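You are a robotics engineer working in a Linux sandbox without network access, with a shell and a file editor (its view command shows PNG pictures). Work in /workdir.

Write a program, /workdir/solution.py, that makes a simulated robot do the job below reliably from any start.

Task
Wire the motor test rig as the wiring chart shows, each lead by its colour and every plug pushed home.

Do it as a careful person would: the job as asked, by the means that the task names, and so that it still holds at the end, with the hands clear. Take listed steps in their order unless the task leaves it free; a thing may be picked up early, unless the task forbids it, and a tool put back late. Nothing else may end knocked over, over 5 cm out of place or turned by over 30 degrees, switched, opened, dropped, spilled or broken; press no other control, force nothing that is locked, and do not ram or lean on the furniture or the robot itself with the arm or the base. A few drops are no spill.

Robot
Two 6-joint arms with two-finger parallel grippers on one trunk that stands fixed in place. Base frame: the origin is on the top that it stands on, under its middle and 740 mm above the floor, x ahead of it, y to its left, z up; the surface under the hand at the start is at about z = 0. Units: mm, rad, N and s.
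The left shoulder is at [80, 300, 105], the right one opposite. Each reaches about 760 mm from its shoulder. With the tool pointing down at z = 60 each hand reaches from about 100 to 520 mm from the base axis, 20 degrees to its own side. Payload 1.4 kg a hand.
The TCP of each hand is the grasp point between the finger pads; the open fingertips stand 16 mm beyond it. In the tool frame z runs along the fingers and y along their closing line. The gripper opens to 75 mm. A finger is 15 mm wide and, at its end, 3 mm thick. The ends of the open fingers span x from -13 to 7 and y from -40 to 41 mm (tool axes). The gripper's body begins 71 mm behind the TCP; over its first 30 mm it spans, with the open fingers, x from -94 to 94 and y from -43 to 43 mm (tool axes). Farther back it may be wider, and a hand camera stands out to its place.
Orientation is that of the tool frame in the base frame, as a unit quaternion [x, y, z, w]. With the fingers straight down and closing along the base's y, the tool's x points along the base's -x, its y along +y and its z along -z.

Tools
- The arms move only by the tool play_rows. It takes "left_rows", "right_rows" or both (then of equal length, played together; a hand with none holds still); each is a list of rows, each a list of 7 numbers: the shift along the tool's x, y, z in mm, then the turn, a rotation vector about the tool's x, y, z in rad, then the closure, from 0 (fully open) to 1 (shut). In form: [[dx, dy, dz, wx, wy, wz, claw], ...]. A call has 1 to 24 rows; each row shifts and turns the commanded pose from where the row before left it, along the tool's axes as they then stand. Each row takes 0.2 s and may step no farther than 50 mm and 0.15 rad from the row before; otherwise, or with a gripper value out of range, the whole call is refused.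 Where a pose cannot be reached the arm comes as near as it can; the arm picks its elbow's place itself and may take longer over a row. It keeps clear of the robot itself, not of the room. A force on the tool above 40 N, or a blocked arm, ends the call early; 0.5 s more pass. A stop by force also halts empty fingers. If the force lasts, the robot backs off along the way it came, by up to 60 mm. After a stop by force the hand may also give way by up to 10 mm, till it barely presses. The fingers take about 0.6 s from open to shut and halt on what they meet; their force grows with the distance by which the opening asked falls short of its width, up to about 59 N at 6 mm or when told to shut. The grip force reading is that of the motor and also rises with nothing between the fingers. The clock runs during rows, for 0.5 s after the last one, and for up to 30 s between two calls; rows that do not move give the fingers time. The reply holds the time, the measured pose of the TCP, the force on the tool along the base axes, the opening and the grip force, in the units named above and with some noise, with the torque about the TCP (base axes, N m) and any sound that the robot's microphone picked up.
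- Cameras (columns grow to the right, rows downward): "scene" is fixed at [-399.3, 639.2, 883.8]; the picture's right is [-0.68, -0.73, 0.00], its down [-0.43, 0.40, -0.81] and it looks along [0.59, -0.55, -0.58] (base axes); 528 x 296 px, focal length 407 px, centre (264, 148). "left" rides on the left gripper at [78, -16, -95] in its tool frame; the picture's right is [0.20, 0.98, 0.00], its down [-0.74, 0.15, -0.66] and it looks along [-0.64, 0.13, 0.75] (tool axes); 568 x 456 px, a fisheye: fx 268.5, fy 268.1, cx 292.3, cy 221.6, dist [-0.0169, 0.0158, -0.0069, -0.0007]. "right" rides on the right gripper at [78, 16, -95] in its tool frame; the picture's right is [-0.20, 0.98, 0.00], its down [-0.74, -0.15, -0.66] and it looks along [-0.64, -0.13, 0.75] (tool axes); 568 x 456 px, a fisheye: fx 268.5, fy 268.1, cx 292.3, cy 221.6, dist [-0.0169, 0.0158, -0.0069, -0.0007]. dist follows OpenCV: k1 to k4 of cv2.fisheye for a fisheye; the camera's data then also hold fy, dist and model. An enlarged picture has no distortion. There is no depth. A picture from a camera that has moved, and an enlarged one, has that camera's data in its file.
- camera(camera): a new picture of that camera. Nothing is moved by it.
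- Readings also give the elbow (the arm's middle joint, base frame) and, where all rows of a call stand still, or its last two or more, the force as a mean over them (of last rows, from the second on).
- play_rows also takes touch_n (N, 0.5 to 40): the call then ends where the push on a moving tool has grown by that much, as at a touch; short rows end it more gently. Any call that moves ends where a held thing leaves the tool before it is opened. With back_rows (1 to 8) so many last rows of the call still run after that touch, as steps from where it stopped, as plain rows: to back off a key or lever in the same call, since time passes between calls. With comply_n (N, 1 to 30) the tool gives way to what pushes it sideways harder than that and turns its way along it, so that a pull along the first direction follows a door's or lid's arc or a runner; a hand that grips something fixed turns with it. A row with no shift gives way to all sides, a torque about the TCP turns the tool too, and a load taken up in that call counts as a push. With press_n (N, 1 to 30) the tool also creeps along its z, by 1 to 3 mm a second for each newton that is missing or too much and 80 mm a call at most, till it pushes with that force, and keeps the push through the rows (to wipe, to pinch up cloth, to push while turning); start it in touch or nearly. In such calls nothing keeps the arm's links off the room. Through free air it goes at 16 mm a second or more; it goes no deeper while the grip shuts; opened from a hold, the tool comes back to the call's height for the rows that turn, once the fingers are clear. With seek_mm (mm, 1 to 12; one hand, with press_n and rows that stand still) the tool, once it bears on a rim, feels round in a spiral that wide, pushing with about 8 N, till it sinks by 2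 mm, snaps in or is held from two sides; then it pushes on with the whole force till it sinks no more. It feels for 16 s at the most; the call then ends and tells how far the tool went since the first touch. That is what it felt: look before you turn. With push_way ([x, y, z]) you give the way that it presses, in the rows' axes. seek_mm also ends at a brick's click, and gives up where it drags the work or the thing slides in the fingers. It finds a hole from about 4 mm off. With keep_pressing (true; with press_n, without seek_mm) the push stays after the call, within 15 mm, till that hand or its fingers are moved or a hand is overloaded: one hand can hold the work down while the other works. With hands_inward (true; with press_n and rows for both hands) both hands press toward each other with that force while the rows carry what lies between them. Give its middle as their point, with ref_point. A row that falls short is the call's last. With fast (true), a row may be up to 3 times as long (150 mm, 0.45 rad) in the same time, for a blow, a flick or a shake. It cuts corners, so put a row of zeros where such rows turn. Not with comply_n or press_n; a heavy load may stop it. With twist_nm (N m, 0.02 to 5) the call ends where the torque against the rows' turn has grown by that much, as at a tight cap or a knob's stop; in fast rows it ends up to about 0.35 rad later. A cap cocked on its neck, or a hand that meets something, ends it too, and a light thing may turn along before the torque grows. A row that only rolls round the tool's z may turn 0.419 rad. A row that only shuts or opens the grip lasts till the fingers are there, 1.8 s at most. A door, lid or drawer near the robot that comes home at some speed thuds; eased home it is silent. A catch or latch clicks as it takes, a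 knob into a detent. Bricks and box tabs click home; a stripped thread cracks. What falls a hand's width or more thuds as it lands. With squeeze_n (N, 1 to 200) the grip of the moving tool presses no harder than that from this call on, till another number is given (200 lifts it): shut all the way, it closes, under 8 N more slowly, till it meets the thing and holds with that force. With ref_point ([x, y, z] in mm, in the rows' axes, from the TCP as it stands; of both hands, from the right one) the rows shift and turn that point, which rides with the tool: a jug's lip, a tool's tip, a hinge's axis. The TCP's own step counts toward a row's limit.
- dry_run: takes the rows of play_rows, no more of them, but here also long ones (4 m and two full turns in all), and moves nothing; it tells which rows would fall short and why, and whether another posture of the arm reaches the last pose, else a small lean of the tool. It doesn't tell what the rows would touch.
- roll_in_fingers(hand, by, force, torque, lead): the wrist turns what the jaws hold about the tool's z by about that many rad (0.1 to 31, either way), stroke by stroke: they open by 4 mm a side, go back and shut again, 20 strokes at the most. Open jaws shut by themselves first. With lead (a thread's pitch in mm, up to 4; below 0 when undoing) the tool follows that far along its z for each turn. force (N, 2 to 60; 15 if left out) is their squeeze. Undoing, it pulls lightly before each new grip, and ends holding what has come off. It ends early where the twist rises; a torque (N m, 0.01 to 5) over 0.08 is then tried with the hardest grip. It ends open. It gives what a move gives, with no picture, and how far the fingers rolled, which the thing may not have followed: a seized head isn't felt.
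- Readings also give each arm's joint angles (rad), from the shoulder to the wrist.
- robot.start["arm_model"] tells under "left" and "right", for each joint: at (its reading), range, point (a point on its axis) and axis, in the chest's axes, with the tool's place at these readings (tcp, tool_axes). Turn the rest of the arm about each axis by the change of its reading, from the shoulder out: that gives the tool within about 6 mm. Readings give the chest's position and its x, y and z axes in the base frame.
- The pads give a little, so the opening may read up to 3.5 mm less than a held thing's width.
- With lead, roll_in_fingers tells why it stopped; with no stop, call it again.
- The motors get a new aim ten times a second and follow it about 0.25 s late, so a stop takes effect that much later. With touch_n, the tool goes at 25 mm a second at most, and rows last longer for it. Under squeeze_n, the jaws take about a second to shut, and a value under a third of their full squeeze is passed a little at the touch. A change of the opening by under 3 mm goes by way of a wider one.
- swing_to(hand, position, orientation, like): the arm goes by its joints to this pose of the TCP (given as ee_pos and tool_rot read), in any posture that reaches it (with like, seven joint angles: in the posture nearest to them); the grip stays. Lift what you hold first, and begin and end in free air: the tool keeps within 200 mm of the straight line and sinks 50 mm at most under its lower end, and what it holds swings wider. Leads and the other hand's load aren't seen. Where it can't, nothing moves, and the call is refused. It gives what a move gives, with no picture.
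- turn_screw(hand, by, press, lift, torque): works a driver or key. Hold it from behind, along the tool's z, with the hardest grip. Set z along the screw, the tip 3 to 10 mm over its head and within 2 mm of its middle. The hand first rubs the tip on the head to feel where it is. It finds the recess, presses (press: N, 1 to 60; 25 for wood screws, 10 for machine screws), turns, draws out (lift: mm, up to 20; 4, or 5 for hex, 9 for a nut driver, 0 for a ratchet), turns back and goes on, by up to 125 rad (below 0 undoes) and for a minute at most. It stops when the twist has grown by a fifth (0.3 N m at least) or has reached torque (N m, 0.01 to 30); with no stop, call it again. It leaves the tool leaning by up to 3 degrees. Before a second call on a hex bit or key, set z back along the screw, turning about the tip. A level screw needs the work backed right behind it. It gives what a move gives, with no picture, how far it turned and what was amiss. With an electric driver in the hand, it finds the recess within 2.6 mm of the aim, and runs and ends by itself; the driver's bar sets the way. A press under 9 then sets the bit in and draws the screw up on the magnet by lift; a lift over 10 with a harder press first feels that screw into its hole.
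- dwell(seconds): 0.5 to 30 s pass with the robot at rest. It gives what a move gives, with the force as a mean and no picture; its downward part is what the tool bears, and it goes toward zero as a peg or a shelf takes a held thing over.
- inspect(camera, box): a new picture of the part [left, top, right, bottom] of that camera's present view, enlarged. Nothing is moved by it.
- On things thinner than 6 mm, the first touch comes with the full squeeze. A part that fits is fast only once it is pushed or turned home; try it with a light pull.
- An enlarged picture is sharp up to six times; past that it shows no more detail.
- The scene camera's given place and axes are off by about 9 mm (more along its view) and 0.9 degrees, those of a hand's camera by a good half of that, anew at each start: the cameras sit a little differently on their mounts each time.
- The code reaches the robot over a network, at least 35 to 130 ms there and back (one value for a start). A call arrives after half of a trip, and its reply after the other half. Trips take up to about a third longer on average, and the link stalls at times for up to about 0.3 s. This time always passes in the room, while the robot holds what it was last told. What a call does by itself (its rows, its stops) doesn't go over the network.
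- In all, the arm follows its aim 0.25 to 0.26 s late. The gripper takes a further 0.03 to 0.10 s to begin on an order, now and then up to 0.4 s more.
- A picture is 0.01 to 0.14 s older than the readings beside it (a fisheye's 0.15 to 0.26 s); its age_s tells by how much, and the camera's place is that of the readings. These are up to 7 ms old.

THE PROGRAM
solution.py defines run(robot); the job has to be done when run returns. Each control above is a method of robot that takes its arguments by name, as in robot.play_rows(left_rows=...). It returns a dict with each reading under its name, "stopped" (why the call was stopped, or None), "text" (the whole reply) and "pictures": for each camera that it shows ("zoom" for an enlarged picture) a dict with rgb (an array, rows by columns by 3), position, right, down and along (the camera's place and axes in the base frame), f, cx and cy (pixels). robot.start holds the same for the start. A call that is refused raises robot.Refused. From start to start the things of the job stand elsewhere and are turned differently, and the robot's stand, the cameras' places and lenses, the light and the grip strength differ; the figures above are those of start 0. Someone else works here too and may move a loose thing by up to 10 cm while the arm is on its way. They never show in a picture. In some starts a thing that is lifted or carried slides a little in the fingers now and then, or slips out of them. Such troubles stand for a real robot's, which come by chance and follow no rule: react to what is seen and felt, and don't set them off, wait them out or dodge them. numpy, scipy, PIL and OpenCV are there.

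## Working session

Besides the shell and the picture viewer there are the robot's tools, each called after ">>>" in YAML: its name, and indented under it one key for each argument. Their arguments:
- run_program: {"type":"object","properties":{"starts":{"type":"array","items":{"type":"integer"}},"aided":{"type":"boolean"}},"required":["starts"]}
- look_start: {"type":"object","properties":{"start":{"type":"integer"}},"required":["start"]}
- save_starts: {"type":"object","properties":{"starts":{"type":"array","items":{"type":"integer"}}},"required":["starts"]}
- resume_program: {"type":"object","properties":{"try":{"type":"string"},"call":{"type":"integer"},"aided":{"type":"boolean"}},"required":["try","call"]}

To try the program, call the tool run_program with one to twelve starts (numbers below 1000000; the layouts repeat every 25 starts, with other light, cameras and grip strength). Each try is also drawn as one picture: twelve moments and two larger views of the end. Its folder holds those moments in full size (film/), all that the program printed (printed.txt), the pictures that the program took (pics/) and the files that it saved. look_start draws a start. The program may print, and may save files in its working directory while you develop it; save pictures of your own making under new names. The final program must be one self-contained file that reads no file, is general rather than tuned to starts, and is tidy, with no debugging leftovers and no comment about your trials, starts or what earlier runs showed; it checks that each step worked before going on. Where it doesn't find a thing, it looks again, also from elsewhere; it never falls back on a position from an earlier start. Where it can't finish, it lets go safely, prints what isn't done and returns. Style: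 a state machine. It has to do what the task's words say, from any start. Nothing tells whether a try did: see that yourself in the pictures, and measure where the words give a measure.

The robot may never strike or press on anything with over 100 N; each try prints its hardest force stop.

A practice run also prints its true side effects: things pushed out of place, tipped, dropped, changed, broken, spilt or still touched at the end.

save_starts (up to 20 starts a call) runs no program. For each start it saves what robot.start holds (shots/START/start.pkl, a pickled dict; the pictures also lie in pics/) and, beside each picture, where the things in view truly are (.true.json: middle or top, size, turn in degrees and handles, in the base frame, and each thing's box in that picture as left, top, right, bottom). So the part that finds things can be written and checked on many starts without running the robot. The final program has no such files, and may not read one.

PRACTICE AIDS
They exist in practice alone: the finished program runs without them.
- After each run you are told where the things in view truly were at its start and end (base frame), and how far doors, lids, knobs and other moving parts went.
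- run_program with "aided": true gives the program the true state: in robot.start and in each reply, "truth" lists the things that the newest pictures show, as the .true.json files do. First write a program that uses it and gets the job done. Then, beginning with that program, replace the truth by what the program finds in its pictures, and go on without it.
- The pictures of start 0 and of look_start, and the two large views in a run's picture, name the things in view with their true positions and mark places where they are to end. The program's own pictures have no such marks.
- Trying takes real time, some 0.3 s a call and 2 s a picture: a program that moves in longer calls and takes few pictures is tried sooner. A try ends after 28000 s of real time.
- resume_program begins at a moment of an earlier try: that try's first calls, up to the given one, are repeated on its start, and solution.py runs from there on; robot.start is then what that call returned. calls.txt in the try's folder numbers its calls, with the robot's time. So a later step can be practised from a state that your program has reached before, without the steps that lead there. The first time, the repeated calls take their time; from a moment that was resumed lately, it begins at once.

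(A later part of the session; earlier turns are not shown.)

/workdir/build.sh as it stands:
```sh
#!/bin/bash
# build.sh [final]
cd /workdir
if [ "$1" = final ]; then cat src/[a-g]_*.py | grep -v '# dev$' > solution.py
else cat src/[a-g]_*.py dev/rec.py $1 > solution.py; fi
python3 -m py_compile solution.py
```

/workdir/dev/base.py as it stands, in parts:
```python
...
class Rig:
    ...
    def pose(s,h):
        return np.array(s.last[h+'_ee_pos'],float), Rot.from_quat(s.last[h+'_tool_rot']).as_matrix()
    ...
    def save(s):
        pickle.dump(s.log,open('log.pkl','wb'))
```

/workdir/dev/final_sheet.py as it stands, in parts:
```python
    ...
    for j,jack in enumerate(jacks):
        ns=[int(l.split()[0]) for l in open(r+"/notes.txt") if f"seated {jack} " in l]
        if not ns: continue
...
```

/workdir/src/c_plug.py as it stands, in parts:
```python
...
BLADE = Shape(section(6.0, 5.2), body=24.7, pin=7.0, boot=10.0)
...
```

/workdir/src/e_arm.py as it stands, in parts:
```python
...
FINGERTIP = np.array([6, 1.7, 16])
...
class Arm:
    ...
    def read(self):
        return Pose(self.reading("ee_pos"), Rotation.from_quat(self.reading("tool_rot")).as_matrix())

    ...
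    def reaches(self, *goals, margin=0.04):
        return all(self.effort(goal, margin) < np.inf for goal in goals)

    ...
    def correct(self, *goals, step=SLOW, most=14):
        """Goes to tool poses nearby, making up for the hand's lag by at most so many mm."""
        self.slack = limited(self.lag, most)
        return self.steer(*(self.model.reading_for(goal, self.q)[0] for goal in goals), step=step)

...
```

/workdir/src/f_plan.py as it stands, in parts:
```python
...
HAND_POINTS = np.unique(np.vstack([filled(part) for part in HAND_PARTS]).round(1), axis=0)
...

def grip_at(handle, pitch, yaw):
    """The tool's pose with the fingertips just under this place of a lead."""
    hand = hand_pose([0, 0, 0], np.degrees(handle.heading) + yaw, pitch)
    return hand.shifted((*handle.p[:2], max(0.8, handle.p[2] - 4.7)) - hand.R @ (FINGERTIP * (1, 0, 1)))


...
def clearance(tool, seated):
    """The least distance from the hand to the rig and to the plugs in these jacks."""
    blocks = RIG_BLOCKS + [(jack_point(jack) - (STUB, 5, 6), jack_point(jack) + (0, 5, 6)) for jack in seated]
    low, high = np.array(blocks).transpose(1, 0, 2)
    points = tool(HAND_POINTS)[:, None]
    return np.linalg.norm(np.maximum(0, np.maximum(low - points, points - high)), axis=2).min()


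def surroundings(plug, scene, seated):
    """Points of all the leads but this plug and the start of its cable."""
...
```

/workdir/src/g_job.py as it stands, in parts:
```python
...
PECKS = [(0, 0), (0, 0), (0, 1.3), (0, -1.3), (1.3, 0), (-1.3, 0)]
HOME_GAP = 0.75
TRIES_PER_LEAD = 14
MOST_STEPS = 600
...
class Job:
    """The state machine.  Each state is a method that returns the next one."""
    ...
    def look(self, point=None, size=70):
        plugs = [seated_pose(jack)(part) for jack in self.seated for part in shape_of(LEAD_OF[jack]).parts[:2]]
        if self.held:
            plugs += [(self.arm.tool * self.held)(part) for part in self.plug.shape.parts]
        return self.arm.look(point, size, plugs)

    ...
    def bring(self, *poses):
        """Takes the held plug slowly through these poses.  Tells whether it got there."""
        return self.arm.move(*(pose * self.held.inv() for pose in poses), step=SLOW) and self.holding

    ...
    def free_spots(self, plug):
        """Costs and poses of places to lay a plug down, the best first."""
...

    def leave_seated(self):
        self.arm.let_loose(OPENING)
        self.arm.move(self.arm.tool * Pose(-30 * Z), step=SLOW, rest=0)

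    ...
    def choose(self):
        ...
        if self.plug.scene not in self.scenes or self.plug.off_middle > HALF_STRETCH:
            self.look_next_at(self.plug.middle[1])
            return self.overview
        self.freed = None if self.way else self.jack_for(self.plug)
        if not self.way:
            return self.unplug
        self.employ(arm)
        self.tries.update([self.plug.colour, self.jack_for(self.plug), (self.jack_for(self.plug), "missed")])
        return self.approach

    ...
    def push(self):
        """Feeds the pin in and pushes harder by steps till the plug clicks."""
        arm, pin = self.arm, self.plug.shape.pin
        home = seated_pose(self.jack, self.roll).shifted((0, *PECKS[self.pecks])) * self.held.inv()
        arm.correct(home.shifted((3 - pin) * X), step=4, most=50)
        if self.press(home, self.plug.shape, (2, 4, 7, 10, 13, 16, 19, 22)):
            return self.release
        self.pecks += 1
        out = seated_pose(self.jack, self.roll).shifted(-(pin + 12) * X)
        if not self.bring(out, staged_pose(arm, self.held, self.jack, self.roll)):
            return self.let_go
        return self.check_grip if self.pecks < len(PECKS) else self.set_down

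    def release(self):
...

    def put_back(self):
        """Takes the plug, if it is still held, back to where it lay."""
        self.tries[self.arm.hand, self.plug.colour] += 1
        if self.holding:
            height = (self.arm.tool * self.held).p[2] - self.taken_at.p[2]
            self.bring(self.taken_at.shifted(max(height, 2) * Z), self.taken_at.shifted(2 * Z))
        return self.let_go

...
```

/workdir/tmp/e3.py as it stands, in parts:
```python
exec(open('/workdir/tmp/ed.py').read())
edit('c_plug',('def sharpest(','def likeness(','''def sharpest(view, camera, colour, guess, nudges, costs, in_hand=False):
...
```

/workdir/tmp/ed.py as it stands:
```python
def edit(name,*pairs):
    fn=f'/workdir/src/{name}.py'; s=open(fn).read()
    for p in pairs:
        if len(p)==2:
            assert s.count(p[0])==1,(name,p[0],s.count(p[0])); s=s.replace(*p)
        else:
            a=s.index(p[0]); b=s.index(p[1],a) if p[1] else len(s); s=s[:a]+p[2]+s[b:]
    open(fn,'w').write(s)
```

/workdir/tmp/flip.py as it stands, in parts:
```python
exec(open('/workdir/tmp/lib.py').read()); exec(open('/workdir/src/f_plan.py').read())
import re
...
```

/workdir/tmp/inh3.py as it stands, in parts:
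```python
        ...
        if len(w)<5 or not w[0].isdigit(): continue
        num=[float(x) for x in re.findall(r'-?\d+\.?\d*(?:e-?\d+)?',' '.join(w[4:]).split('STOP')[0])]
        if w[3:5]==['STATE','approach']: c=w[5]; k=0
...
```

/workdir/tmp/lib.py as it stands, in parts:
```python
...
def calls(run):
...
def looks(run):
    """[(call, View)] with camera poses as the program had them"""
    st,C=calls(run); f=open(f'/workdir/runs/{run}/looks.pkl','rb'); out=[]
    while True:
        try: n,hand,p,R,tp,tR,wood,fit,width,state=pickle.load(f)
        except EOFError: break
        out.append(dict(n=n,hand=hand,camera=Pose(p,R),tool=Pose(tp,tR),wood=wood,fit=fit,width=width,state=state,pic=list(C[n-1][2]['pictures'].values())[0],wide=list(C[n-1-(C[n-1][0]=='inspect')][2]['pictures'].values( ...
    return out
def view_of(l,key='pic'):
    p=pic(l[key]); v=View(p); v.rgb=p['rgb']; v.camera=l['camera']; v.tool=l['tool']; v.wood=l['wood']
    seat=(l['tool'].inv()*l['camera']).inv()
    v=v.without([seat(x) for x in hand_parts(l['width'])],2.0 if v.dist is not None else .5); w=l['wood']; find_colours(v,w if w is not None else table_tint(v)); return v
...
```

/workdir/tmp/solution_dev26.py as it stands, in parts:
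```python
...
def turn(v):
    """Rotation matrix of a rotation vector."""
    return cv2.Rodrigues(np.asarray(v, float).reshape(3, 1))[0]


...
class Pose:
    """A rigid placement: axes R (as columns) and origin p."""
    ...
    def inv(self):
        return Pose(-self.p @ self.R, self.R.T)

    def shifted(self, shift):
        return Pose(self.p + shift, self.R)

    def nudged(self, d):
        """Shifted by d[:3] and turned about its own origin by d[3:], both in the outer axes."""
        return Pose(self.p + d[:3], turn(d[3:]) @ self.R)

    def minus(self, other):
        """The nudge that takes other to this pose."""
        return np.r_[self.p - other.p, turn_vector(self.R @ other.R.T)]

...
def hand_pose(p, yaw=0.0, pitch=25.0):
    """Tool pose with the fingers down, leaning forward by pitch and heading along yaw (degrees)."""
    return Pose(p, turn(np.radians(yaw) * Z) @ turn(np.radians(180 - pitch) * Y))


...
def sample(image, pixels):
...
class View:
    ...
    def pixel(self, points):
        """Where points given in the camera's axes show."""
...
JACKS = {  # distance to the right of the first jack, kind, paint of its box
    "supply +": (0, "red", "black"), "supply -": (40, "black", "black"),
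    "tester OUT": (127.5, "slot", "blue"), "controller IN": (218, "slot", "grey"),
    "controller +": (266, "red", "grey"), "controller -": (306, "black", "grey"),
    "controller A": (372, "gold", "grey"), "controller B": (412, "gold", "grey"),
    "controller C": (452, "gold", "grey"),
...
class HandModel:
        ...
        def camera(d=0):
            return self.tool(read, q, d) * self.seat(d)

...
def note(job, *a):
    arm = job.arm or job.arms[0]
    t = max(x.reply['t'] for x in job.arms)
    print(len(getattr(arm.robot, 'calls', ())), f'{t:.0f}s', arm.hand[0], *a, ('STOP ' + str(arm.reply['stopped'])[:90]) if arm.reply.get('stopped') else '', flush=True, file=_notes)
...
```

View /workdir/tmp/a.png

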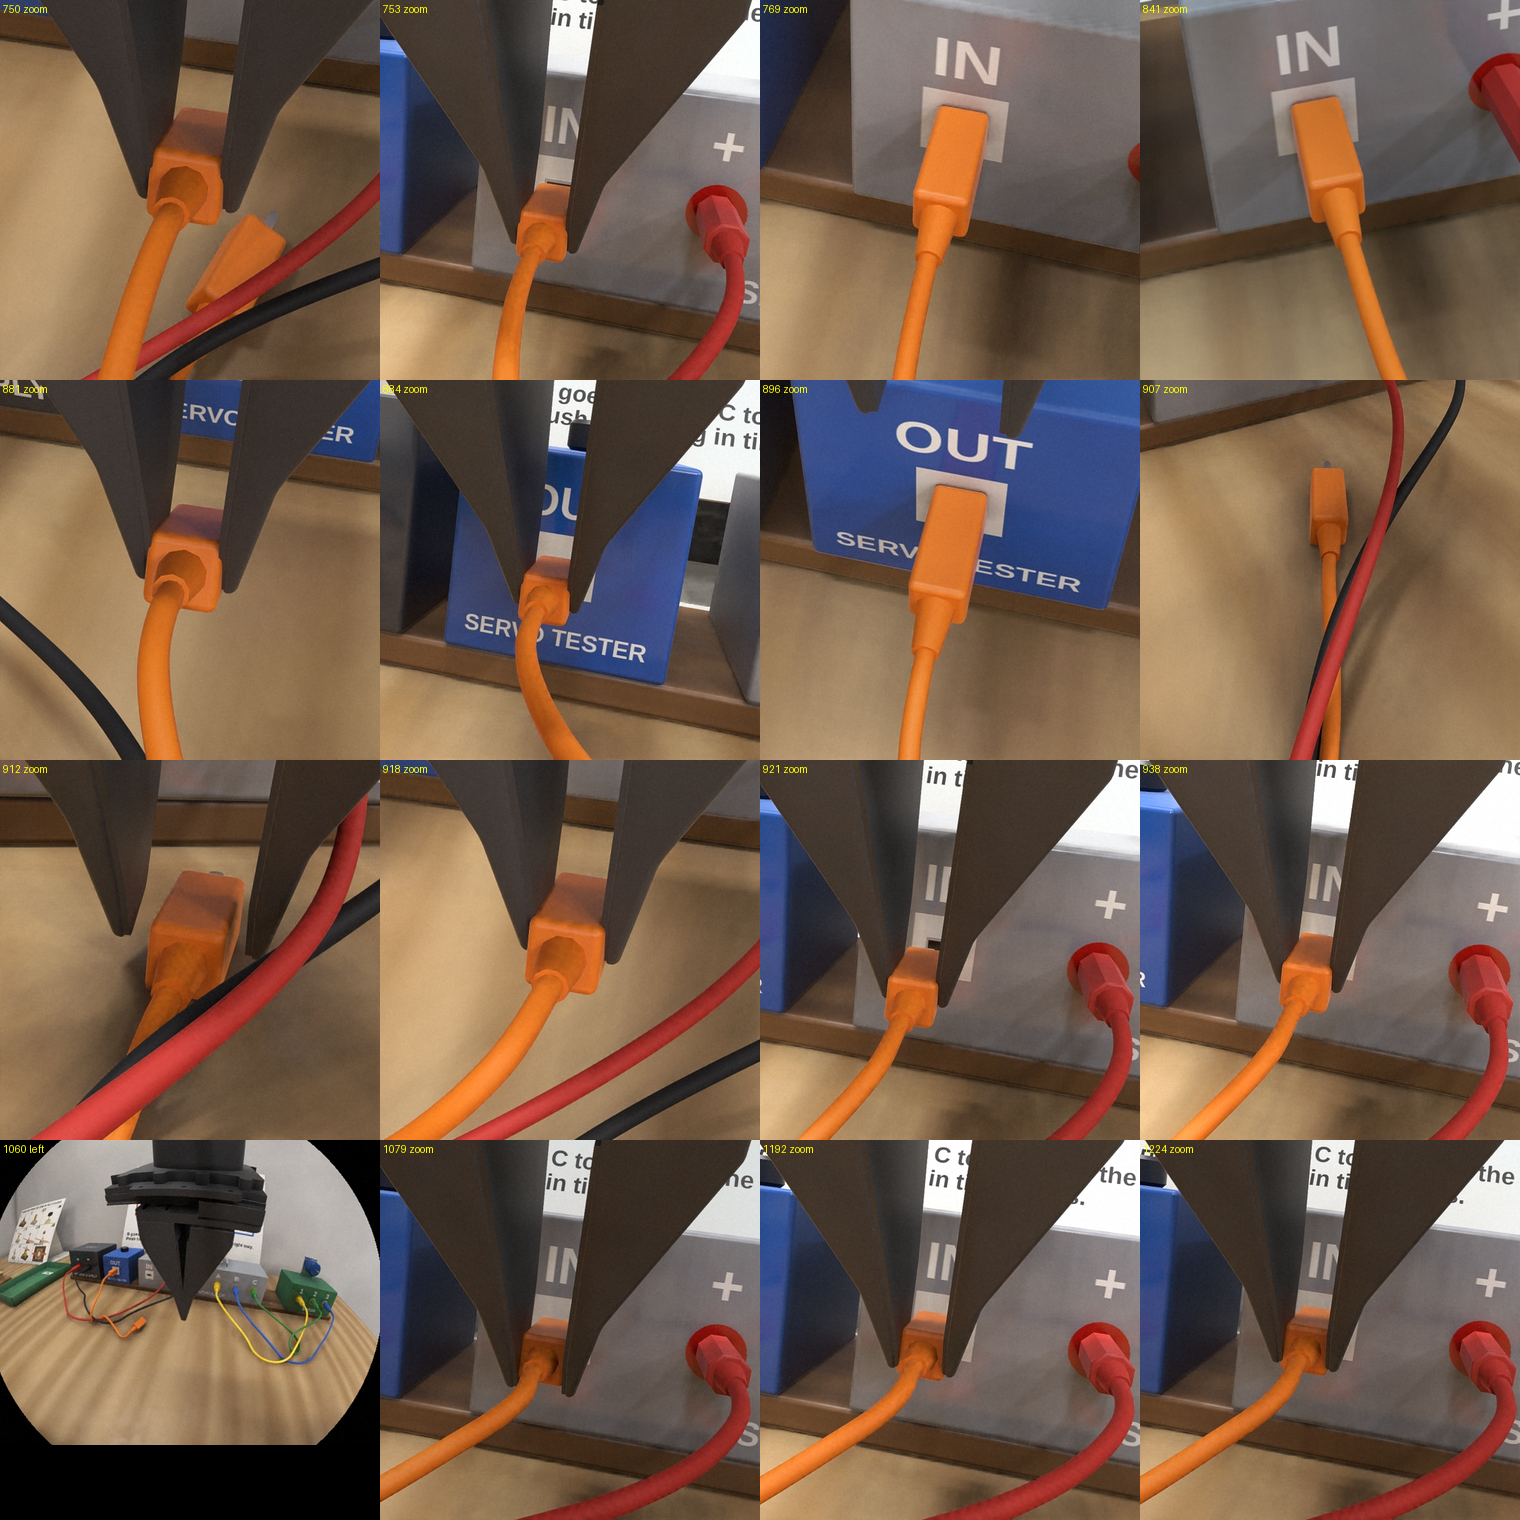

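```bash
cd /workdir && ls dev tmp | tr '\n' ' '; cat tmp/lib.py; for r in runs/02[0145]_start*; do python3 dev/att.py ${r#runs/} | grep " ora " | grep push | awk -v r=${r#runs/} '{n=0; for(i=1;i<=NF;i++) if($i=="push") n++; print n, ($0~/release/?"ok":"no"), r}'; done | awk '{k=$1" "$2; c[k]++; if($1>1) w[k]=w[k]" "$3} END{for(k in c) print k, c[k], w[k]}'
```

```text
dev: att.py ba.py base.py cam.py e1.py e2.py e3.py e4.py e5.py e6.py e7.py final_sheet.py hook_unplug.py kin.py lint.py mont.py msgs.py pushes.py reach.py rec.py replay.py rigfit.py sheet.py stops.py summ.sh  tmp: Vall.pkl a.png a1.png a2.png a3.png b.png ba3.txt ba9.txt ba_005_start0.pkl ba_006_start3.pkl ba_006_start9.pkl blind.pkl blind.py c.png c_plug_v22.py calls.py chk.py cmp.py e1.py e2.py e3.py ed.py f1.txt f2.txt fitA.pkl fitB.pkl flip.py g1.txt g2.txt gap.py h.py hl.py inh.pkl inh.py inh2.py inh3.pkl inh3.py inh4.py inh5.py inh6.py k.py lag.py lag2.py lib.py m.py mask_left.png mask_right.png mos.py mosaic.png mosaic_005_start0.png mosaic_006_start3.png mosaic_006_start9.png o1.txt o2.txt p.py pl.py pnp.pkl reach.py replay.log rp s.py s0.png s1.py s2.py scenes0.png scenes1.png scenes2.png seat0.pkl second.pkl second.py solution_dev26.py src_before src_v1 t1.py t10.py t11.py t12.py t13.py t14.py t15.py t2.py t3.py t4.py t5.py t6.py t7.py t8.py t9.py tips.py tips2.py v.py x.png import pickle,time,sys,os,json
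from PIL import Image
src=''.join(open(f'/workdir/src/{n}.py').read() for n in ('a_geom','b_rig','c_plug','d_model') if os.path.exists(f'/workdir/src/{n}.py')); exec(src)
np.set_printoptions(suppress=True,linewidth=200,precision=2)
def survey(run):
    log=[l for l in pickle.load(open(f'runs/{run}/log.pkl','rb')) if l[0]=='rig']
    st=pickle.load(open(f"shots/{run.split('start')[1]}/start.pkl",'rb')); M={}; out=[]
    for h in HANDS:
        read=Pose(st[h+'_ee_pos'],Rotation.from_quat(st[h+'_tool_rot']).as_matrix())
        m=M[h]=HandModel(Chain(st['arm_model'][h],st['chest position']),read.inv()*View(st['pictures'][h]).as_read); m.ok=False
        L=[(log[i],log[i+1]) for i in range(0,len(log),2) if log[i][2]==h][::-1]; L[0],L[1]=L[1],L[0]
        for rep in range(2):
          for (t,k,_,r,l),z in L:
            v=View(r['pictures'][h]); q=np.array(l[h+'_joint angles'])[m.chain.joints]; read=v.as_read*m.nominal_seat.inv()
            n=m.follow(v,q,afresh=not m.ok); m.ok=True
            v.tool=m.tool(read,q); v.camera=v.tool*m.seat(); v.n=n; v.hand=h; v.rgb=r['pictures'][h]['rgb']; v.read=read; v.q=q
            v.zoom=View(z[3]['pictures']['zoom']); v.zoom.camera=v.camera; v.zoom.tool=v.tool; v.zoom.rgb=z[3]['pictures']['zoom']['rgb']
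            if rep: out.append(v)
    return M,out
def ray(v,u):
    m=(np.asarray(u,float)-v.centre)/v.focal
    if v.dist is None: return unit(np.r_[m,1])
    d=np.linalg.norm(m); th=d
    for _ in range(6): th=d/np.polyval([*v.dist[::-1],1],th**2)
    return np.r_[m*np.sin(th)/d,np.cos(th)]
def draw_plug(im,v,cam,plug,colour,col=(255,0,255),S=1):
    sh=shape_of(colour); ic=cam.inv()*plug; pts=outline(sh,ic.inv().p)[0]
    for u in v.pixel(ic(np.r_[pts,[[sh.pin,0,0]]])): cv2.circle(im,tuple(int(round(x)) for x in (u+.5)*S-.5),1,col,-1)
def calls(run):
    f=open(f'/workdir/runs/{run}/calls.pkl','rb'); start=pickle.load(f); out=[]
    pics=sorted(p for p in os.listdir(f'/workdir/runs/{run}/pics') if p.endswith('.png') and not p.startswith('000'))
    pics.sort(key=lambda p:int(p.split('_')[0]))
    while True:
        try: c=pickle.load(f)
        except EOFError: break
        if not isinstance(c[2],str):
            for k,p in c[2]['pictures'].items(): p['file']=f'/workdir/runs/{run}/pics/'+pics.pop(0)
        out.append(c)
    return start,out
def pic(p): return dict(p,rgb=np.array(Image.open(p['file']).convert('RGB')))
def load_views(f='tmp/Vall.pkl'):
    Vs=[]
    for d in pickle.load(open(f,'rb')):
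        v=View.__new__(View); v.__dict__=d; z=View.__new__(View); z.__dict__=d['zoom']; v.zoom=z; Vs.append(v)
    return Vs
def looks(run):
    """[(call, View)] with camera poses as the program had them"""
    st,C=calls(run); f=open(f'/workdir/runs/{run}/looks.pkl','rb'); out=[]
    while True:
        try: n,hand,p,R,tp,tR,wood,fit,width,state=pickle.load(f)
        except EOFError: break
        out.append(dict(n=n,hand=hand,camera=Pose(p,R),tool=Pose(tp,tR),wood=wood,fit=fit,width=width,state=state,pic=list(C[n-1][2]['pictures'].values())[0],wide=list(C[n-1-(C[n-1][0]=='inspect')][2]['pictures'].values())[0]))
    return out
def view_of(l,key='pic'):
    p=pic(l[key]); v=View(p); v.rgb=p['rgb']; v.camera=l['camera']; v.tool=l['tool']; v.wood=l['wood']
    seat=(l['tool'].inv()*l['camera']).inv()
    v=v.without([seat(x) for x in hand_parts(l['width'])],2.0 if v.dist is not None else .5); w=l['wood']; find_colours(v,w if w is not None else table_tint(v)); return v
exec(open('/workdir/src/e_arm.py').read())
def mosaic(vs,x0=0,x1=-380,y0=130,y1=-760,res=1.0,z=3):
    xs,ys=np.arange(x0,x1,-res),np.arange(y0,y1,-res); T=np.stack(np.broadcast_arrays(xs[:,None],ys[None],z),-1)
    best=np.zeros(T.shape[:2]); out=np.zeros(T.shape,np.uint8)
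    for v in vs:
        u=v.pixel(v.camera.inv()(T)); w=sample(v.clear,u)*unit(v.camera.p-T)[...,2]; m=w>best; best[m]=w[m]; out[m]=sample(v.rgb,u)[m]
    return out

RGB=dict(red=(255,0,0),orange=(255,140,0),yellow=(255,255,0),green=(0,200,0),blue=(60,100,255),black=(0,0,0))
def draw_scene(sc,y0,plugs=(),lines=(),W=640,S=1.0,photo=True):
    """top view: photo mosaic | cloud, brightness by height"""
    m=mosaic(sc.views,x0=0,x1=-350,y0=y0,y1=y0-W,res=1/S).copy(); im=np.full_like(m,150)
    P=lambda p:(int((y0-p[1])*S),int(-p[0]*S))
    pts=sorted(((p[2],c,p) for c,cl in sc.clouds.items() for p in cl),key=lambda t:t[0])
    for z,c,p in pts:
        k=min(1,max(0,(z-8)/70)); cv2.circle(im,P(p),max(1,int(S)),tuple(float(a*(1-k)+255*k) for a in RGB[c]),-1)
    for c,pl in plugs:
        for t in (m,im): cv2.line(t,P(pl(-26*X)),P(pl.p),(255,0,255),1); cv2.circle(t,P(pl.p),2,(255,255,255),-1)
    for ln in lines: cv2.polylines(im,[np.array([P(p) for p in ln],np.int32)],False,(255,255,255),1)
    return m,im
1 ok 92 
6 no 4  025_start178 025_start96 025_start96 025_start96
2 ok 4  020_start61 024_start99 025_start90 025_start98
2 no 2  024_start99 025_start88
```

```bash
cd /workdir && cat src/d_model.py; sed -n 1,216p src/a_geom.py | grep -n "def \|class " 
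```

```text
# ---------------------------------------------------------------- where a hand truly is

MIN_EDGE_POINTS = 25


class HandModel:
    """Kalman filter over the rig's place, the joints' offsets and sag, the camera's seat, and a local rest."""

    RIG, OFFSETS, SAG, SEAT, LOCAL = slice(0, 3), slice(3, 9), slice(9, 12), slice(12, 18), slice(18, 24)
    LOCAL_SPREAD = np.diag(np.array([1.2] * 3 + [0.005] * 3) ** 2)
    PLAY = np.diag(np.array([0.4] * 3 + [0.0015] * 3) ** 2)
    RIG_SPREAD = np.array([100, 100, 0.2])
    STEPS = [0.05, 0.05, 1e-4] + [1e-4] * 9 + POSE_STEPS * 2

    def __init__(self, chain, nominal_seat):
        self.chain, self.nominal_seat = chain, nominal_seat
        self.state = np.zeros(24)
        self.state[self.SAG] = np.radians([-0.7, -1.4, -0.3])
        sigma = np.r_[self.RIG_SPREAD, [0.05] * 6, [0.009] * 3, [4.0] * 3, [0.011] * 3, np.zeros(6)]
        self.spread = np.diag(sigma ** 2)
        self.spread[self.LOCAL, self.LOCAL] = self.LOCAL_SPREAD
        self.last_look = None

    def tool(self, read, q, d=0):
        """The tool in the rig frame, from its pose and joint angles as read."""
        state = self.state + d
        nominal, J = self.chain.forward(q)
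        bent = q + state[self.OFFSETS]
        bent[1:4] += state[self.SAG] * J[2, 1:4] / 400
        rig = Pose([state[0], state[1], 0], turn(state[2] * Z))
        return (rig.inv() * self.chain.forward(bent)[0] * nominal.inv() * read).nudged(state[self.LOCAL])

    def seat(self, d=0):
        """The camera in the tool frame."""
        return self.nominal_seat.nudged((self.state + d)[self.SEAT])

    def reading_for(self, goal, q=None, margin=0.0):
        """The pose and joint angles that will be read with the tool at goal, and by how much the arm falls short."""
        read = Pose([self.state[0], self.state[1], 0], turn(self.state[2] * Z)) * goal
        for _ in range(2):
            q, _ = self.chain.inverse(read, q, margin)
            read = read * self.tool(read, q).inv() * goal
        return (read, *self.chain.inverse(read, q, margin))

    def travel(self, read):
        """Forgets the local rest as the hand gets away from where it last looked."""
        if self.last_look is not None:
            way = read.minus(self.last_look)
            way = np.linalg.norm(way[:3]) + 200 * np.linalg.norm(way[3:])
            keep = np.exp(-way / 400)
            self.state[self.LOCAL] *= keep
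            self.spread[self.LOCAL] *= keep
            self.spread[:, self.LOCAL] *= keep
            self.spread[self.LOCAL, self.LOCAL] += (1 - keep ** 2) * self.LOCAL_SPREAD + min(1, 0.2 + way / 5) * self.PLAY
        self.last_look = read

    def learn(self, misses, weight, rounds=3):
        """Takes in a measurement: misses(d) is what the state, changed by d, leaves unexplained."""
        change, prior = np.zeros(len(self.state)), np.linalg.inv(self.spread)
        for _ in range(rounds):
            miss, J = jacobian(lambda d: misses(change + d), self.STEPS)
            spread = np.linalg.inv(prior + J.T @ weight @ J)
            change = change - spread @ (J.T @ weight @ miss + prior @ change)
        self.state, self.spread = self.state + change, (spread + spread.T) / 2

    def place_rig(self, place):
        """Starts afresh from a rough place of the rig in the base frame."""
        self.state[self.RIG] = place
        self.spread[self.RIG], self.spread[:, self.RIG] = 0, 0
        self.spread[self.RIG, self.RIG] = np.diag(self.RIG_SPREAD ** 2)

    def follow(self, views, q, afresh=False):
        """Learns from the rig in pictures from one place and tells how many of its edge points fit."""
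        view = views[0]
        read = view.as_read * self.nominal_seat.inv()
        self.travel(read)

        def camera(d=0):
            return self.tool(read, q, d) * self.seat(d)

        if afresh:
            guess = search_rig(view)
            if guess is None:
                return 0
            heading = (view.as_read * guess.inv()).heading
            self.place_rig([*(view.as_read.p - turn(heading * Z) @ guess.p)[:2], heading])
            spread, reaches = np.diag(np.array([6] * 3 + [0.03] * 3) ** 2), (4, 2, 1.2)
        else:
            guess = camera()
            J = jacobian(lambda d: camera(d).minus(guess), self.STEPS)[1]
            spread = 4 * J @ self.spread @ J.T
            vague = np.sqrt(np.trace(spread[:3, :3]) + 200 ** 2 * np.trace(spread[3:, 3:]))
            reaches = np.geomspace(np.clip(0.7 * vague, 3, 12), 1.2, 4)
        nudge, weight, doubts = fit_rig(views, guess, spread, reaches)
        fitting = int((doubts < 0.2).sum()) if afresh else len(doubts)  # only the jacks tell the rig from other things
        if fitting >= MIN_EDGE_POINTS:
            seen, pull = guess.nudged(nudge), np.linalg.solve(spread, nudge)
            beyond = np.linalg.solve(weight + 1e-6 * np.linalg.inv(spread), pull)
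            self.learn(lambda d: camera(d).minus(seen) - beyond, weight)
        return fitting
23:def turn(v):
28:def turn_vector(R):
32:def unit(v):
37:def wrap(angle):
41:class Pose:
44:    def __init__(self, p=(0, 0, 0), R=None):
48:    def __mul__(self, other):
51:    def __call__(self, points):
54:    def inv(self):
57:    def shifted(self, shift):
60:    def nudged(self, d):
64:    def minus(self, other):
69:    def heading(self):
73:    def slope(self):
77:def pointing(p, direction):
84:def hand_pose(p, yaw=0.0, pitch=25.0):
89:def filled(corners, count=7):
95:def jacobian(f, steps):
104:class Chain:
107:    def __init__(self, model, chest):
116:    def forward(self, q):
127:    def inverse(self, goal, q=None, margin=0.0):
147:def sample(image, pixels):
156:class View:
159:    def __init__(self, picture):
176:    def pixel(self, points):
186:    def shows(self, points):
189:    def index(self, points):
194:    def hidden(self, colour):
198:    def without(self, parts, margin):
210:    def across(self, points, normals, tangents):
```

```bash
cd /workdir && cat > tmp/blade.py <<'E'
exec(open('/workdir/tmp/lib.py').read())
import glob,re
out=[]
for r in sorted(glob.glob('runs/025_start*')+glob.glob('runs/024_start*')):
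    run=r[5:]; L={l['n']:l for l in looks(run)}; col=None; ev=[]
    for line in open(r+'/notes.txt'):
        w=line.split()
        if len(w)<5: continue
        if w[3]=='STATE' and w[4]=='approach': col=w[5]
        if w[3]=='hover' and col=='orange':
            num=[float(x) for x in re.findall(r'-?\d+\.?\d*(?:e-?\d+)?',' '.join(w[4:]))]
            ev.append(dict(run=run,n=int(w[0]),pose=Pose(num[:3],turn(np.radians(num[3])*Z)@turn(-np.radians(num[4])*Y)),push=0,ok=False))
        if col=='orange' and ev and w[3]=='STATE' and w[4]=='push': ev[-1]['push']+=1
        if col=='orange' and ev and w[3]=='STATE' and w[4]=='release': ev[-1]['ok']=True
    for e in ev:
        e['l']=L[e['n']]; e['steep']=L[max(k for k in L if k<e['n'])]; out.append(e)
pickle.dump([dict(e,pose=(e['pose'].p,e['pose'].R),l={k:((v.p,v.R) if isinstance(v,Pose) else v) for k,v in e['l'].items()},steep={k:((v.p,v.R) if isinstance(v,Pose) else v) for k,v in e['steep'].items()}) for e in out],open('tmp/blade.pkl','wb'))
tiles=[]
for e in out:
    v=view_of(e['l']); a,b=np.mgrid[12:-10:-0.2,11:-11:-0.2]
    T=e['pose'](np.stack([a,b,0*a],-1).reshape(-1,3)); im=sample(v.rgb,v.pixel(v.camera.inv()(T)).reshape(*a.shape,2)).astype(np.uint8).copy()
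    cv2.putText(im,f"{e['run'][9:]} {e['push']}{'+' if e['ok'] else '-'}",(2,12),0,.4,(255,255,0)); tiles.append(im)
n=14; tiles+=[0*tiles[0]]*(-len(tiles)%n)
Image.fromarray(np.vstack([np.hstack(tiles[i:i+n]) for i in range(0,len(tiles),n)])).save('tmp/a.png'); print(len(out))
E
python3 tmp/blade.py
```

```text
88
```

View /workdir/tmp/a.png

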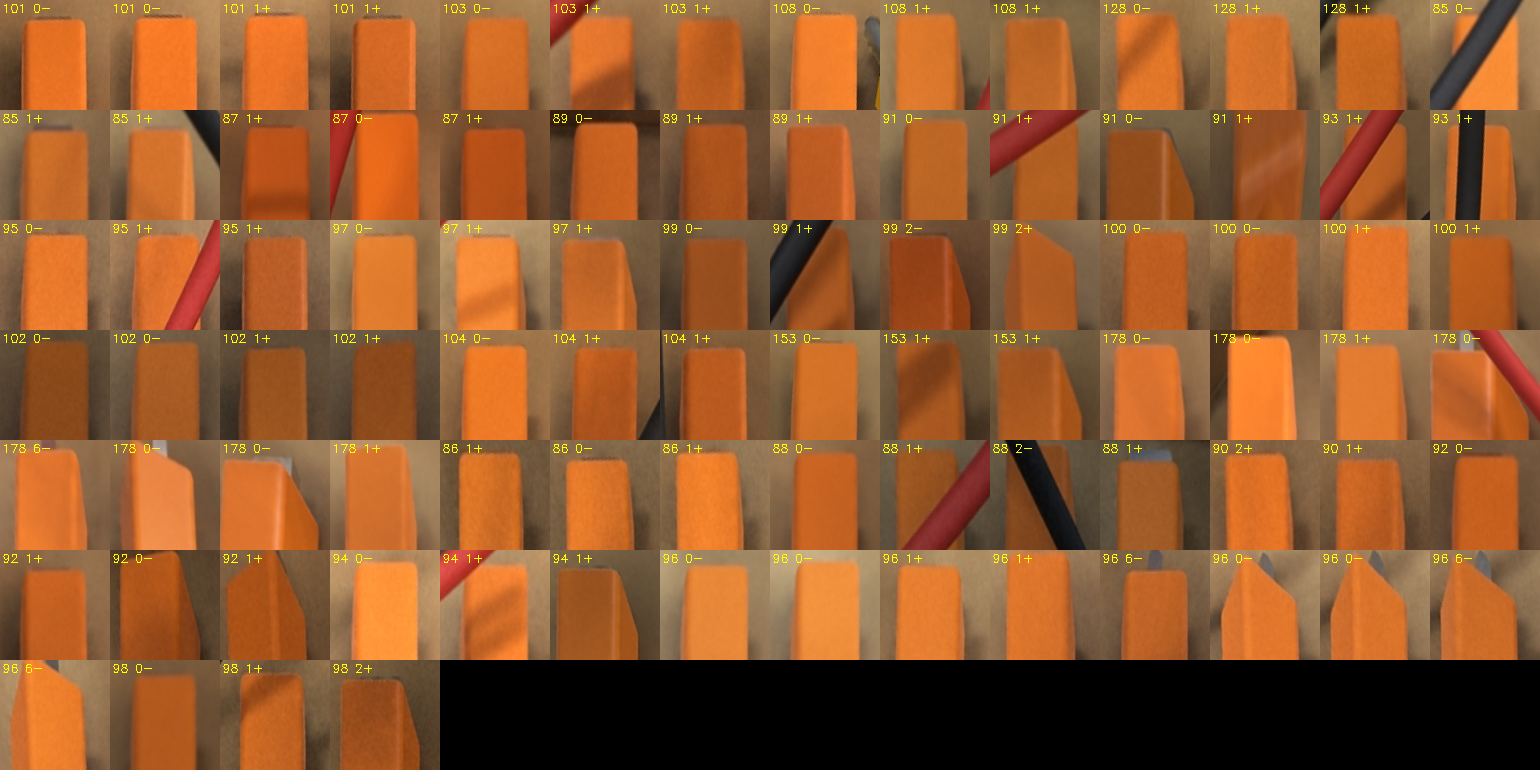

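```bash
cd /workdir && cat tmp/pl.py | head -40; cat dev/hook_unplug.py; sed -n 41,145p src/a_geom.py; awk '$1>=1000 && $1<=1025' runs/025_start96/calls.txt | cut -c1-100 | head -5
```

```text
exec(open('/workdir/tmp/lib.py').read())
exec(open('/workdir/src/f_plan.py').read()); exec(open('/workdir/src/g_job.py').read())
V=os.environ.get('V')
def note(job,*a):
    if a[0] in('options','crossed') or V: print('  ',*a)
class Rb: pass
for arg in sys.argv[1:]:
    run,n=arg.split(':'); n=int(n); run=run if '_' in run else '015_start'+run
    st,C=calls(run); rb=Rb(); rb.start=st; J=Job(rb); L=looks(run)
    for arm in J.arms: arm.model.state=[l for l in L if l['hand']==arm.hand and l['n']<max(n,45)][-1]['state']; arm.steer=lambda *a,**k:True; arm.fly=arm.steer
    N=[l.split() for l in open(f'runs/{run}/notes.txt')]; N=[w for w in N if len(w)>4 and w[0].isdigit()]
    O=[w for w in N if w[3]=='over']
    if n==0: O=O[:3]
    else: O=[w for w in O if int(w[0])<=n][-1:]
    J.seated={' '.join(w[6:8]) for w in N if w[3:5]==['STATE','release'] and int(w[0])<n}
    J.arm=J.arms[O[-1][2]=='r']; print(arg); t=time.time()
    for o in O:
        yc=float(o[4]); vs=[view_of(l) for l in [l for l in L if l['n']<=int(o[0])][-3:]]
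        sc=Scene(vs,(-345,yc-300,2),(3,yc+300,95)); J.scenes.append(sc); J.note_plugs(sc)
    J.note_cables(); t=time.time()
    print('  ',' '.join(f"{p.colour[:3]}({p.pose.p[0]:.0f},{p.pose.p[1]:.0f})" for p in J.plugs_by_jack().values()))
    s=J.choose().__name__; print('  =>',s,J.plug.colour,J.jack,J.plug.pose.p.round(),J.way and (round(J.way.cost,1),J.way.on_body,J.way.to_plug_in),J.free_spots(J.plug)[0][1].p[:2] if not J.jack else '',f'{time.time()-t:.1f}s')
    plan=J.plan(); leads=plan.leads; seq=[]
    while leads:
        c,j=min((float(STUCK*exposure(plan.taken(leads),g)+plan.after(j,leads)),j) for j,g in plan.grips.items() if LEAD_OF[j] in leads); leads=leads-{LEAD_OF[j]}; seq.append(f"{j[0]+j[-2:]} {c-plan.rest(leads):.1f}")
    print('   order',seq)

# ---- development only: try push_again and unplug on the first plugs
_release = Job.release
def release(self):
    nxt = _release(self)
    if self.jack in self.seated:
        self.gap = self.gap_at(self.jack)
        note(self, "HOOK push_again", self.gap)
        self.push_again()
        note(self, "HOOK gap", self.gap_at(self.jack))
        self.look_next_at(jack_point(self.jack)[1]); self.forget_scenes(); self.overview()
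        self.tries["hook"] += 1
        return self.unplug if self.tries["hook"] < 3 else None
    return nxt
Job.release = release
class Pose:
    """A rigid placement: axes R (as columns) and origin p."""

    def __init__(self, p=(0, 0, 0), R=None):
        self.p = np.array(p, float)
        self.R = np.eye(3) if R is None else R

    def __mul__(self, other):
        return Pose(self.p + self.R @ other.p, self.R @ other.R)

    def __call__(self, points):
        return np.asarray(points, float) @ self.R.T + self.p

    def inv(self):
        return Pose(-self.p @ self.R, self.R.T)

    def shifted(self, shift):
        return Pose(self.p + shift, self.R)

    def nudged(self, d):
        """Shifted by d[:3] and turned about its own origin by d[3:], both in the outer axes."""
        return Pose(self.p + d[:3], turn(d[3:]) @ self.R)

    def minus(self, other):
        """The nudge that takes other to this pose."""
        return np.r_[self.p - other.p, turn_vector(self.R @ other.R.T)]

    @property
    def heading(self):
        return np.arctan2(self.R[1, 0], self.R[0, 0])

    @property
    def slope(self):
        return np.arcsin(np.clip(self.R[2, 0], -1, 1))


def pointing(p, direction):
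    """A pose with its x along direction and its y level."""
    along = unit(direction)
    across = unit(np.cross(Z, along))
    return Pose(p, np.transpose([along, across, np.cross(along, across)]))


def hand_pose(p, yaw=0.0, pitch=25.0):
    """Tool pose with the fingers down, leaning forward by pitch and heading along yaw (degrees)."""
    return Pose(p, turn(np.radians(yaw) * Z) @ turn(np.radians(180 - pitch) * Y))


def filled(corners, count=7):
    """Points on all the lines between the corners of a convex part."""
    first, second = np.triu_indices(len(corners), 1)
    return np.linspace(corners[first], corners[second], count).reshape(-1, 3)


def jacobian(f, steps):
    """f(0) and its derivative, by differences."""
    at_zero = f(np.zeros(len(steps)))
    return at_zero, np.array([(f(d) - at_zero) / d.sum() for d in np.diag(steps)]).T


POSE_STEPS = [0.05] * 3 + [2e-4] * 3


class Chain:
    """Kinematics of one arm, in the base frame."""

    def __init__(self, model, chest):
        self.joints = [i for i, (low, high) in enumerate(model["range"]) if high > low]
        self.home = np.array(model["at"], float)[self.joints]
        self.limits = np.array(model["range"], float)[self.joints]
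        self.limits[2, 0] = 0.6  # the elbow stays well short of straight
        self.points = np.array(model["point"], float)[self.joints] + chest
        self.axes = unit(np.array(model["axis"], float)[self.joints])
        self.tool = Pose(np.add(model["tcp"], chest), Rotation.from_matrix(np.transpose(model["tool_axes"])).as_matrix())

    def forward(self, q):
        """The tool's pose and its Jacobian."""
        link, axes, points = Pose(), [], []
        for axis, point, angle in zip(self.axes, self.points, q - self.home):
            axes.append(link.R @ axis)
            points.append(link(point))
            R = turn(axis * angle)
            link = link * Pose(point - R @ point, R)
        tool = link * self.tool
        return tool, np.hstack([np.cross(axes, tool.p - np.array(points)), axes]).T

    def inverse(self, goal, q=None, margin=0.0):
        """Joint angles for a pose, and how far they miss it."""
        q = self.home if q is None else q
        scale = np.array([1, 1, 1, 200, 200, 200.0])
        for _ in range(60):
            tool, J = self.forward(q)
            miss = goal.minus(tool) * scale
            if np.linalg.norm(miss) < 0.02:
                break
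            J = J * scale[:, None]
            step = np.linalg.solve(J.T @ J + 25 * np.eye(len(q)), J.T @ miss)
            step *= min(1, 0.3 / max(np.abs(step).max(), 1e-9))
            before, q = q, np.clip(q + step, self.limits[:, 0] + margin, self.limits[:, 1] - margin)
            if (q != before + step).any() and np.abs(q - before).max() < 0.003:
                break
        return q, np.linalg.norm(miss)


# ---------------------------------------------------------------- pictures
1000 1436.9 s play_rows
1001 1437.9 s play_rows
1002 1439.1 s play_rows
1003 1440.5 s play_rows
1004 1442.0 s play_rows
```

```bash
cd /workdir && cat > tmp/roll.py <<'E'
exec(open('/workdir/tmp/lib.py').read())
exec(open('/workdir/src/f_plan.py').read()); exec(open('/workdir/src/g_job.py').read())
class Rb: pass
run='025_start96'; st,C=calls(run); rb=Rb(); rb.start=st; J=Job(rb); L=looks(run)
print(st['arm_model']['left']['range'])
for arm in J.arms:
    arm.model.state=[l for l in L if l['hand']==arm.hand][-1]['state']
    print(arm.hand,arm.model.state[:3])
    for spot in ((-100,-230),(-150,-230),(-130,-130)):
      for roll in (60,-60):
        row=''
        for pitch in (0,18,33):
            row+=f'  p{pitch}:'
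            for h in range(-90,91,15):
                t=Pose((*spot,22),turn(np.radians(h)*Z)@turn(np.radians(roll)*X)@hand_pose((0,0,0),0,pitch).R)
                row+=('#' if clearance(t,set(JACKS)-{'controller IN'})>3 else 'c') if arm.reaches(t,t.shifted(60*Z),t*Pose(-30*Z)) else '.'
        print(spot,f'{roll:4}',row)
for pitch in (0,18,33):
  for roll in (50,60,70):
    t=Pose((0,0,0),turn(np.radians(roll)*X)@hand_pose((0,0,0),0,pitch).R); print(pitch,roll,(t(HAND_POINTS)[:,2].min()-t(FINGERTIP*(1,0,1))[2]).round(1),end='; ')
E
python3 tmp/roll.py
```

```text
[[-2.58309, 3.01942], [-1.53589, 2.05949], [0.0, 0.0], [0.03491, 3.05433], [-1.53589, 1.53589], [0.03491, 3.10669], [-2.05949, 2.05949]]
left [445.58 266.8    0.05]
(-100, -230)   60   p0:###..........  p18:####.........  p33:#####........
(-100, -230)  -60   p0:....cc#cc##..  p18:...cc#cc###..  p33:..cc#cc###...
(-150, -230)   60   p0:###..........  p18:####.........  p33:#####........
(-150, -230)  -60   p0:....cc#####..  p18:..cc######...  p33:.ccc#####....
(-130, -130)   60   p0:####.........  p18:#####........  p33:.#####.......
(-130, -130)  -60   p0:....c#cc##...  p18:...cccc#.....  p33:..cccc#......
right [425.24 256.29   0.03]
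(-100, -230)   60   p0:..##ccccc....  p18:..###ccccc...  p33:...###ccccc..
(-100, -230)  -60   p0:..........###  p18:.........####  p33:........#####
(-150, -230)   60   p0:..####cccc...  p18:...####cccc..  p33:....####cccc.
(-150, -230)  -60   p0:...........##  p18:.........####  p33:........#####
(-130, -130)   60   p0:..####c#c....  p18:...####cccc..  p33:....####cccc.
(-130, -130)  -60   p0:............#  p18:..........###  p33:.........####
0 50 -9.9; 0 60 -11.2; 0 70 -28.8; 18 50 -10.1; 18 60 -11.9; 18 70 -29.7; 33 50 -12.4; 33 60 -20.4; 33 70 -32.5; 
```

```bash
cd /workdir && python3 - <<'E'
exec(open('/workdir/tmp/ed.py').read())
edit('f_plan',
('def grip_at(handle, pitch, yaw):','''def tipped_hand(grip, side, yaw):
    """The tool's pose, just off the table, rolled so far to one side that a plug let go at grip falls on its next face."""
    attitude = turn(np.radians(-side * yaw) * Z) @ turn(np.radians(side * 62) * X)
    tool = Pose(grip, attitude) * hand_pose((0, 0, 0), 0, 15) * Pose(-FINGERTIP * (1, 0, 1))
    return tool.shifted((4 - tool(HAND_POINTS)[:, 2].min()) * Z)


def grip_at(handle, pitch, yaw):'''))
edit('g_job',
('        return self.check_grip if self.pecks < len(PECKS) else self.set_down\n',
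'''        if self.plug.shape is BLADE and self.pecks == 4:  # it lay on its side, which its square body does not show
            return self.turn_over
        return self.check_grip if self.pecks < len(PECKS) else self.set_down
'''),
('    def put_back(self):','''    def turn_over(self):
        """Lays a blade that does not fit its slot on its next face, each time the other way round."""
        arm, others = self.arm, surroundings(self.plug, self.plug.scene, self.seated)
        self.tries["turn over"] += 1
        side, raised, options = (-1) ** self.tries["turn over"], cKDTree(others[others[:, 2] > 10]), []
        for (cost, spot), yaw in itertools.product(self.free_spots(self.plug), range(0, 81, 20)):
            tool = tipped_hand(spot(-20 * X), side, yaw)
            options.append((cost + yaw / 30 + 0.1 * (raised.query(tool(HAND_POINTS))[0] < 10).sum(), tool))
        for _, tool in sorted(options, key=lambda option: option[0]):
            over = tool.shifted(65 * Z)
            midway = arm.tool.nudged(over.minus(arm.tool) / 2)
            if clearance(tool, self.seated) > 15 and arm.reaches(tool, tool * Pose(-30 * Z), over, midway, margin=0.07):
                note(self, "spot", round(_, 1), tool.p, side, tool.R[:, 2])  # dev
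                if not self.bring(over * self.held, tool.shifted(14 * Z) * self.held):
                    return self.put_back
                self.look()
                arm.correct(tool, step=5)
                self.look((arm.tool * self.held)(-15 * X), 90)  # dev
                self.plug.pose, self.held = tool * self.held, None
                self.back_off()
                self.look(self.plug.pose(-15 * X), 90)  # dev
                return self.look_again
        return self.set_down

    def put_back(self):'''))
s=open('src/g_job.py').read().replace('leave_seated','back_off').replace('''    def back_off(self):
''','''    def back_off(self):
        """Lets go and draws the fingers back the way they point."""
''').replace('TRIES_PER_LEAD = 14','TRIES_PER_LEAD = 16')
open('src/g_job.py','w').write(s)
E
cat > dev/hook_turn.py <<'E'

# ---- development only: orange alone, each plug tipped wrong first
_options, _carry, _look_again = Job.options, Job.carry, Job.look_again
Job.options = lambda self: [o for o in _options(self) if o[2].colour == "orange"]
def carry(self):
    if not self.tries[self.jack, "forced"]:
        self.tries[self.jack, "forced"] += 1
        return self.turn_over
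    return _carry(self)
def look_again(self):
    if len(self.seated) == 2: return None
    nxt = _look_again(self)
    self.stretches = [-180]
    return nxt
Job.carry, Job.look_again = carry, look_again
STRETCHES = (-180,)
MOST_STEPS = 130
Job.report = lambda self: print(sorted(self.seated), self.tries["turn over"])
E
./build.sh dev/hook_turn.py
```

```text
(no output)
```

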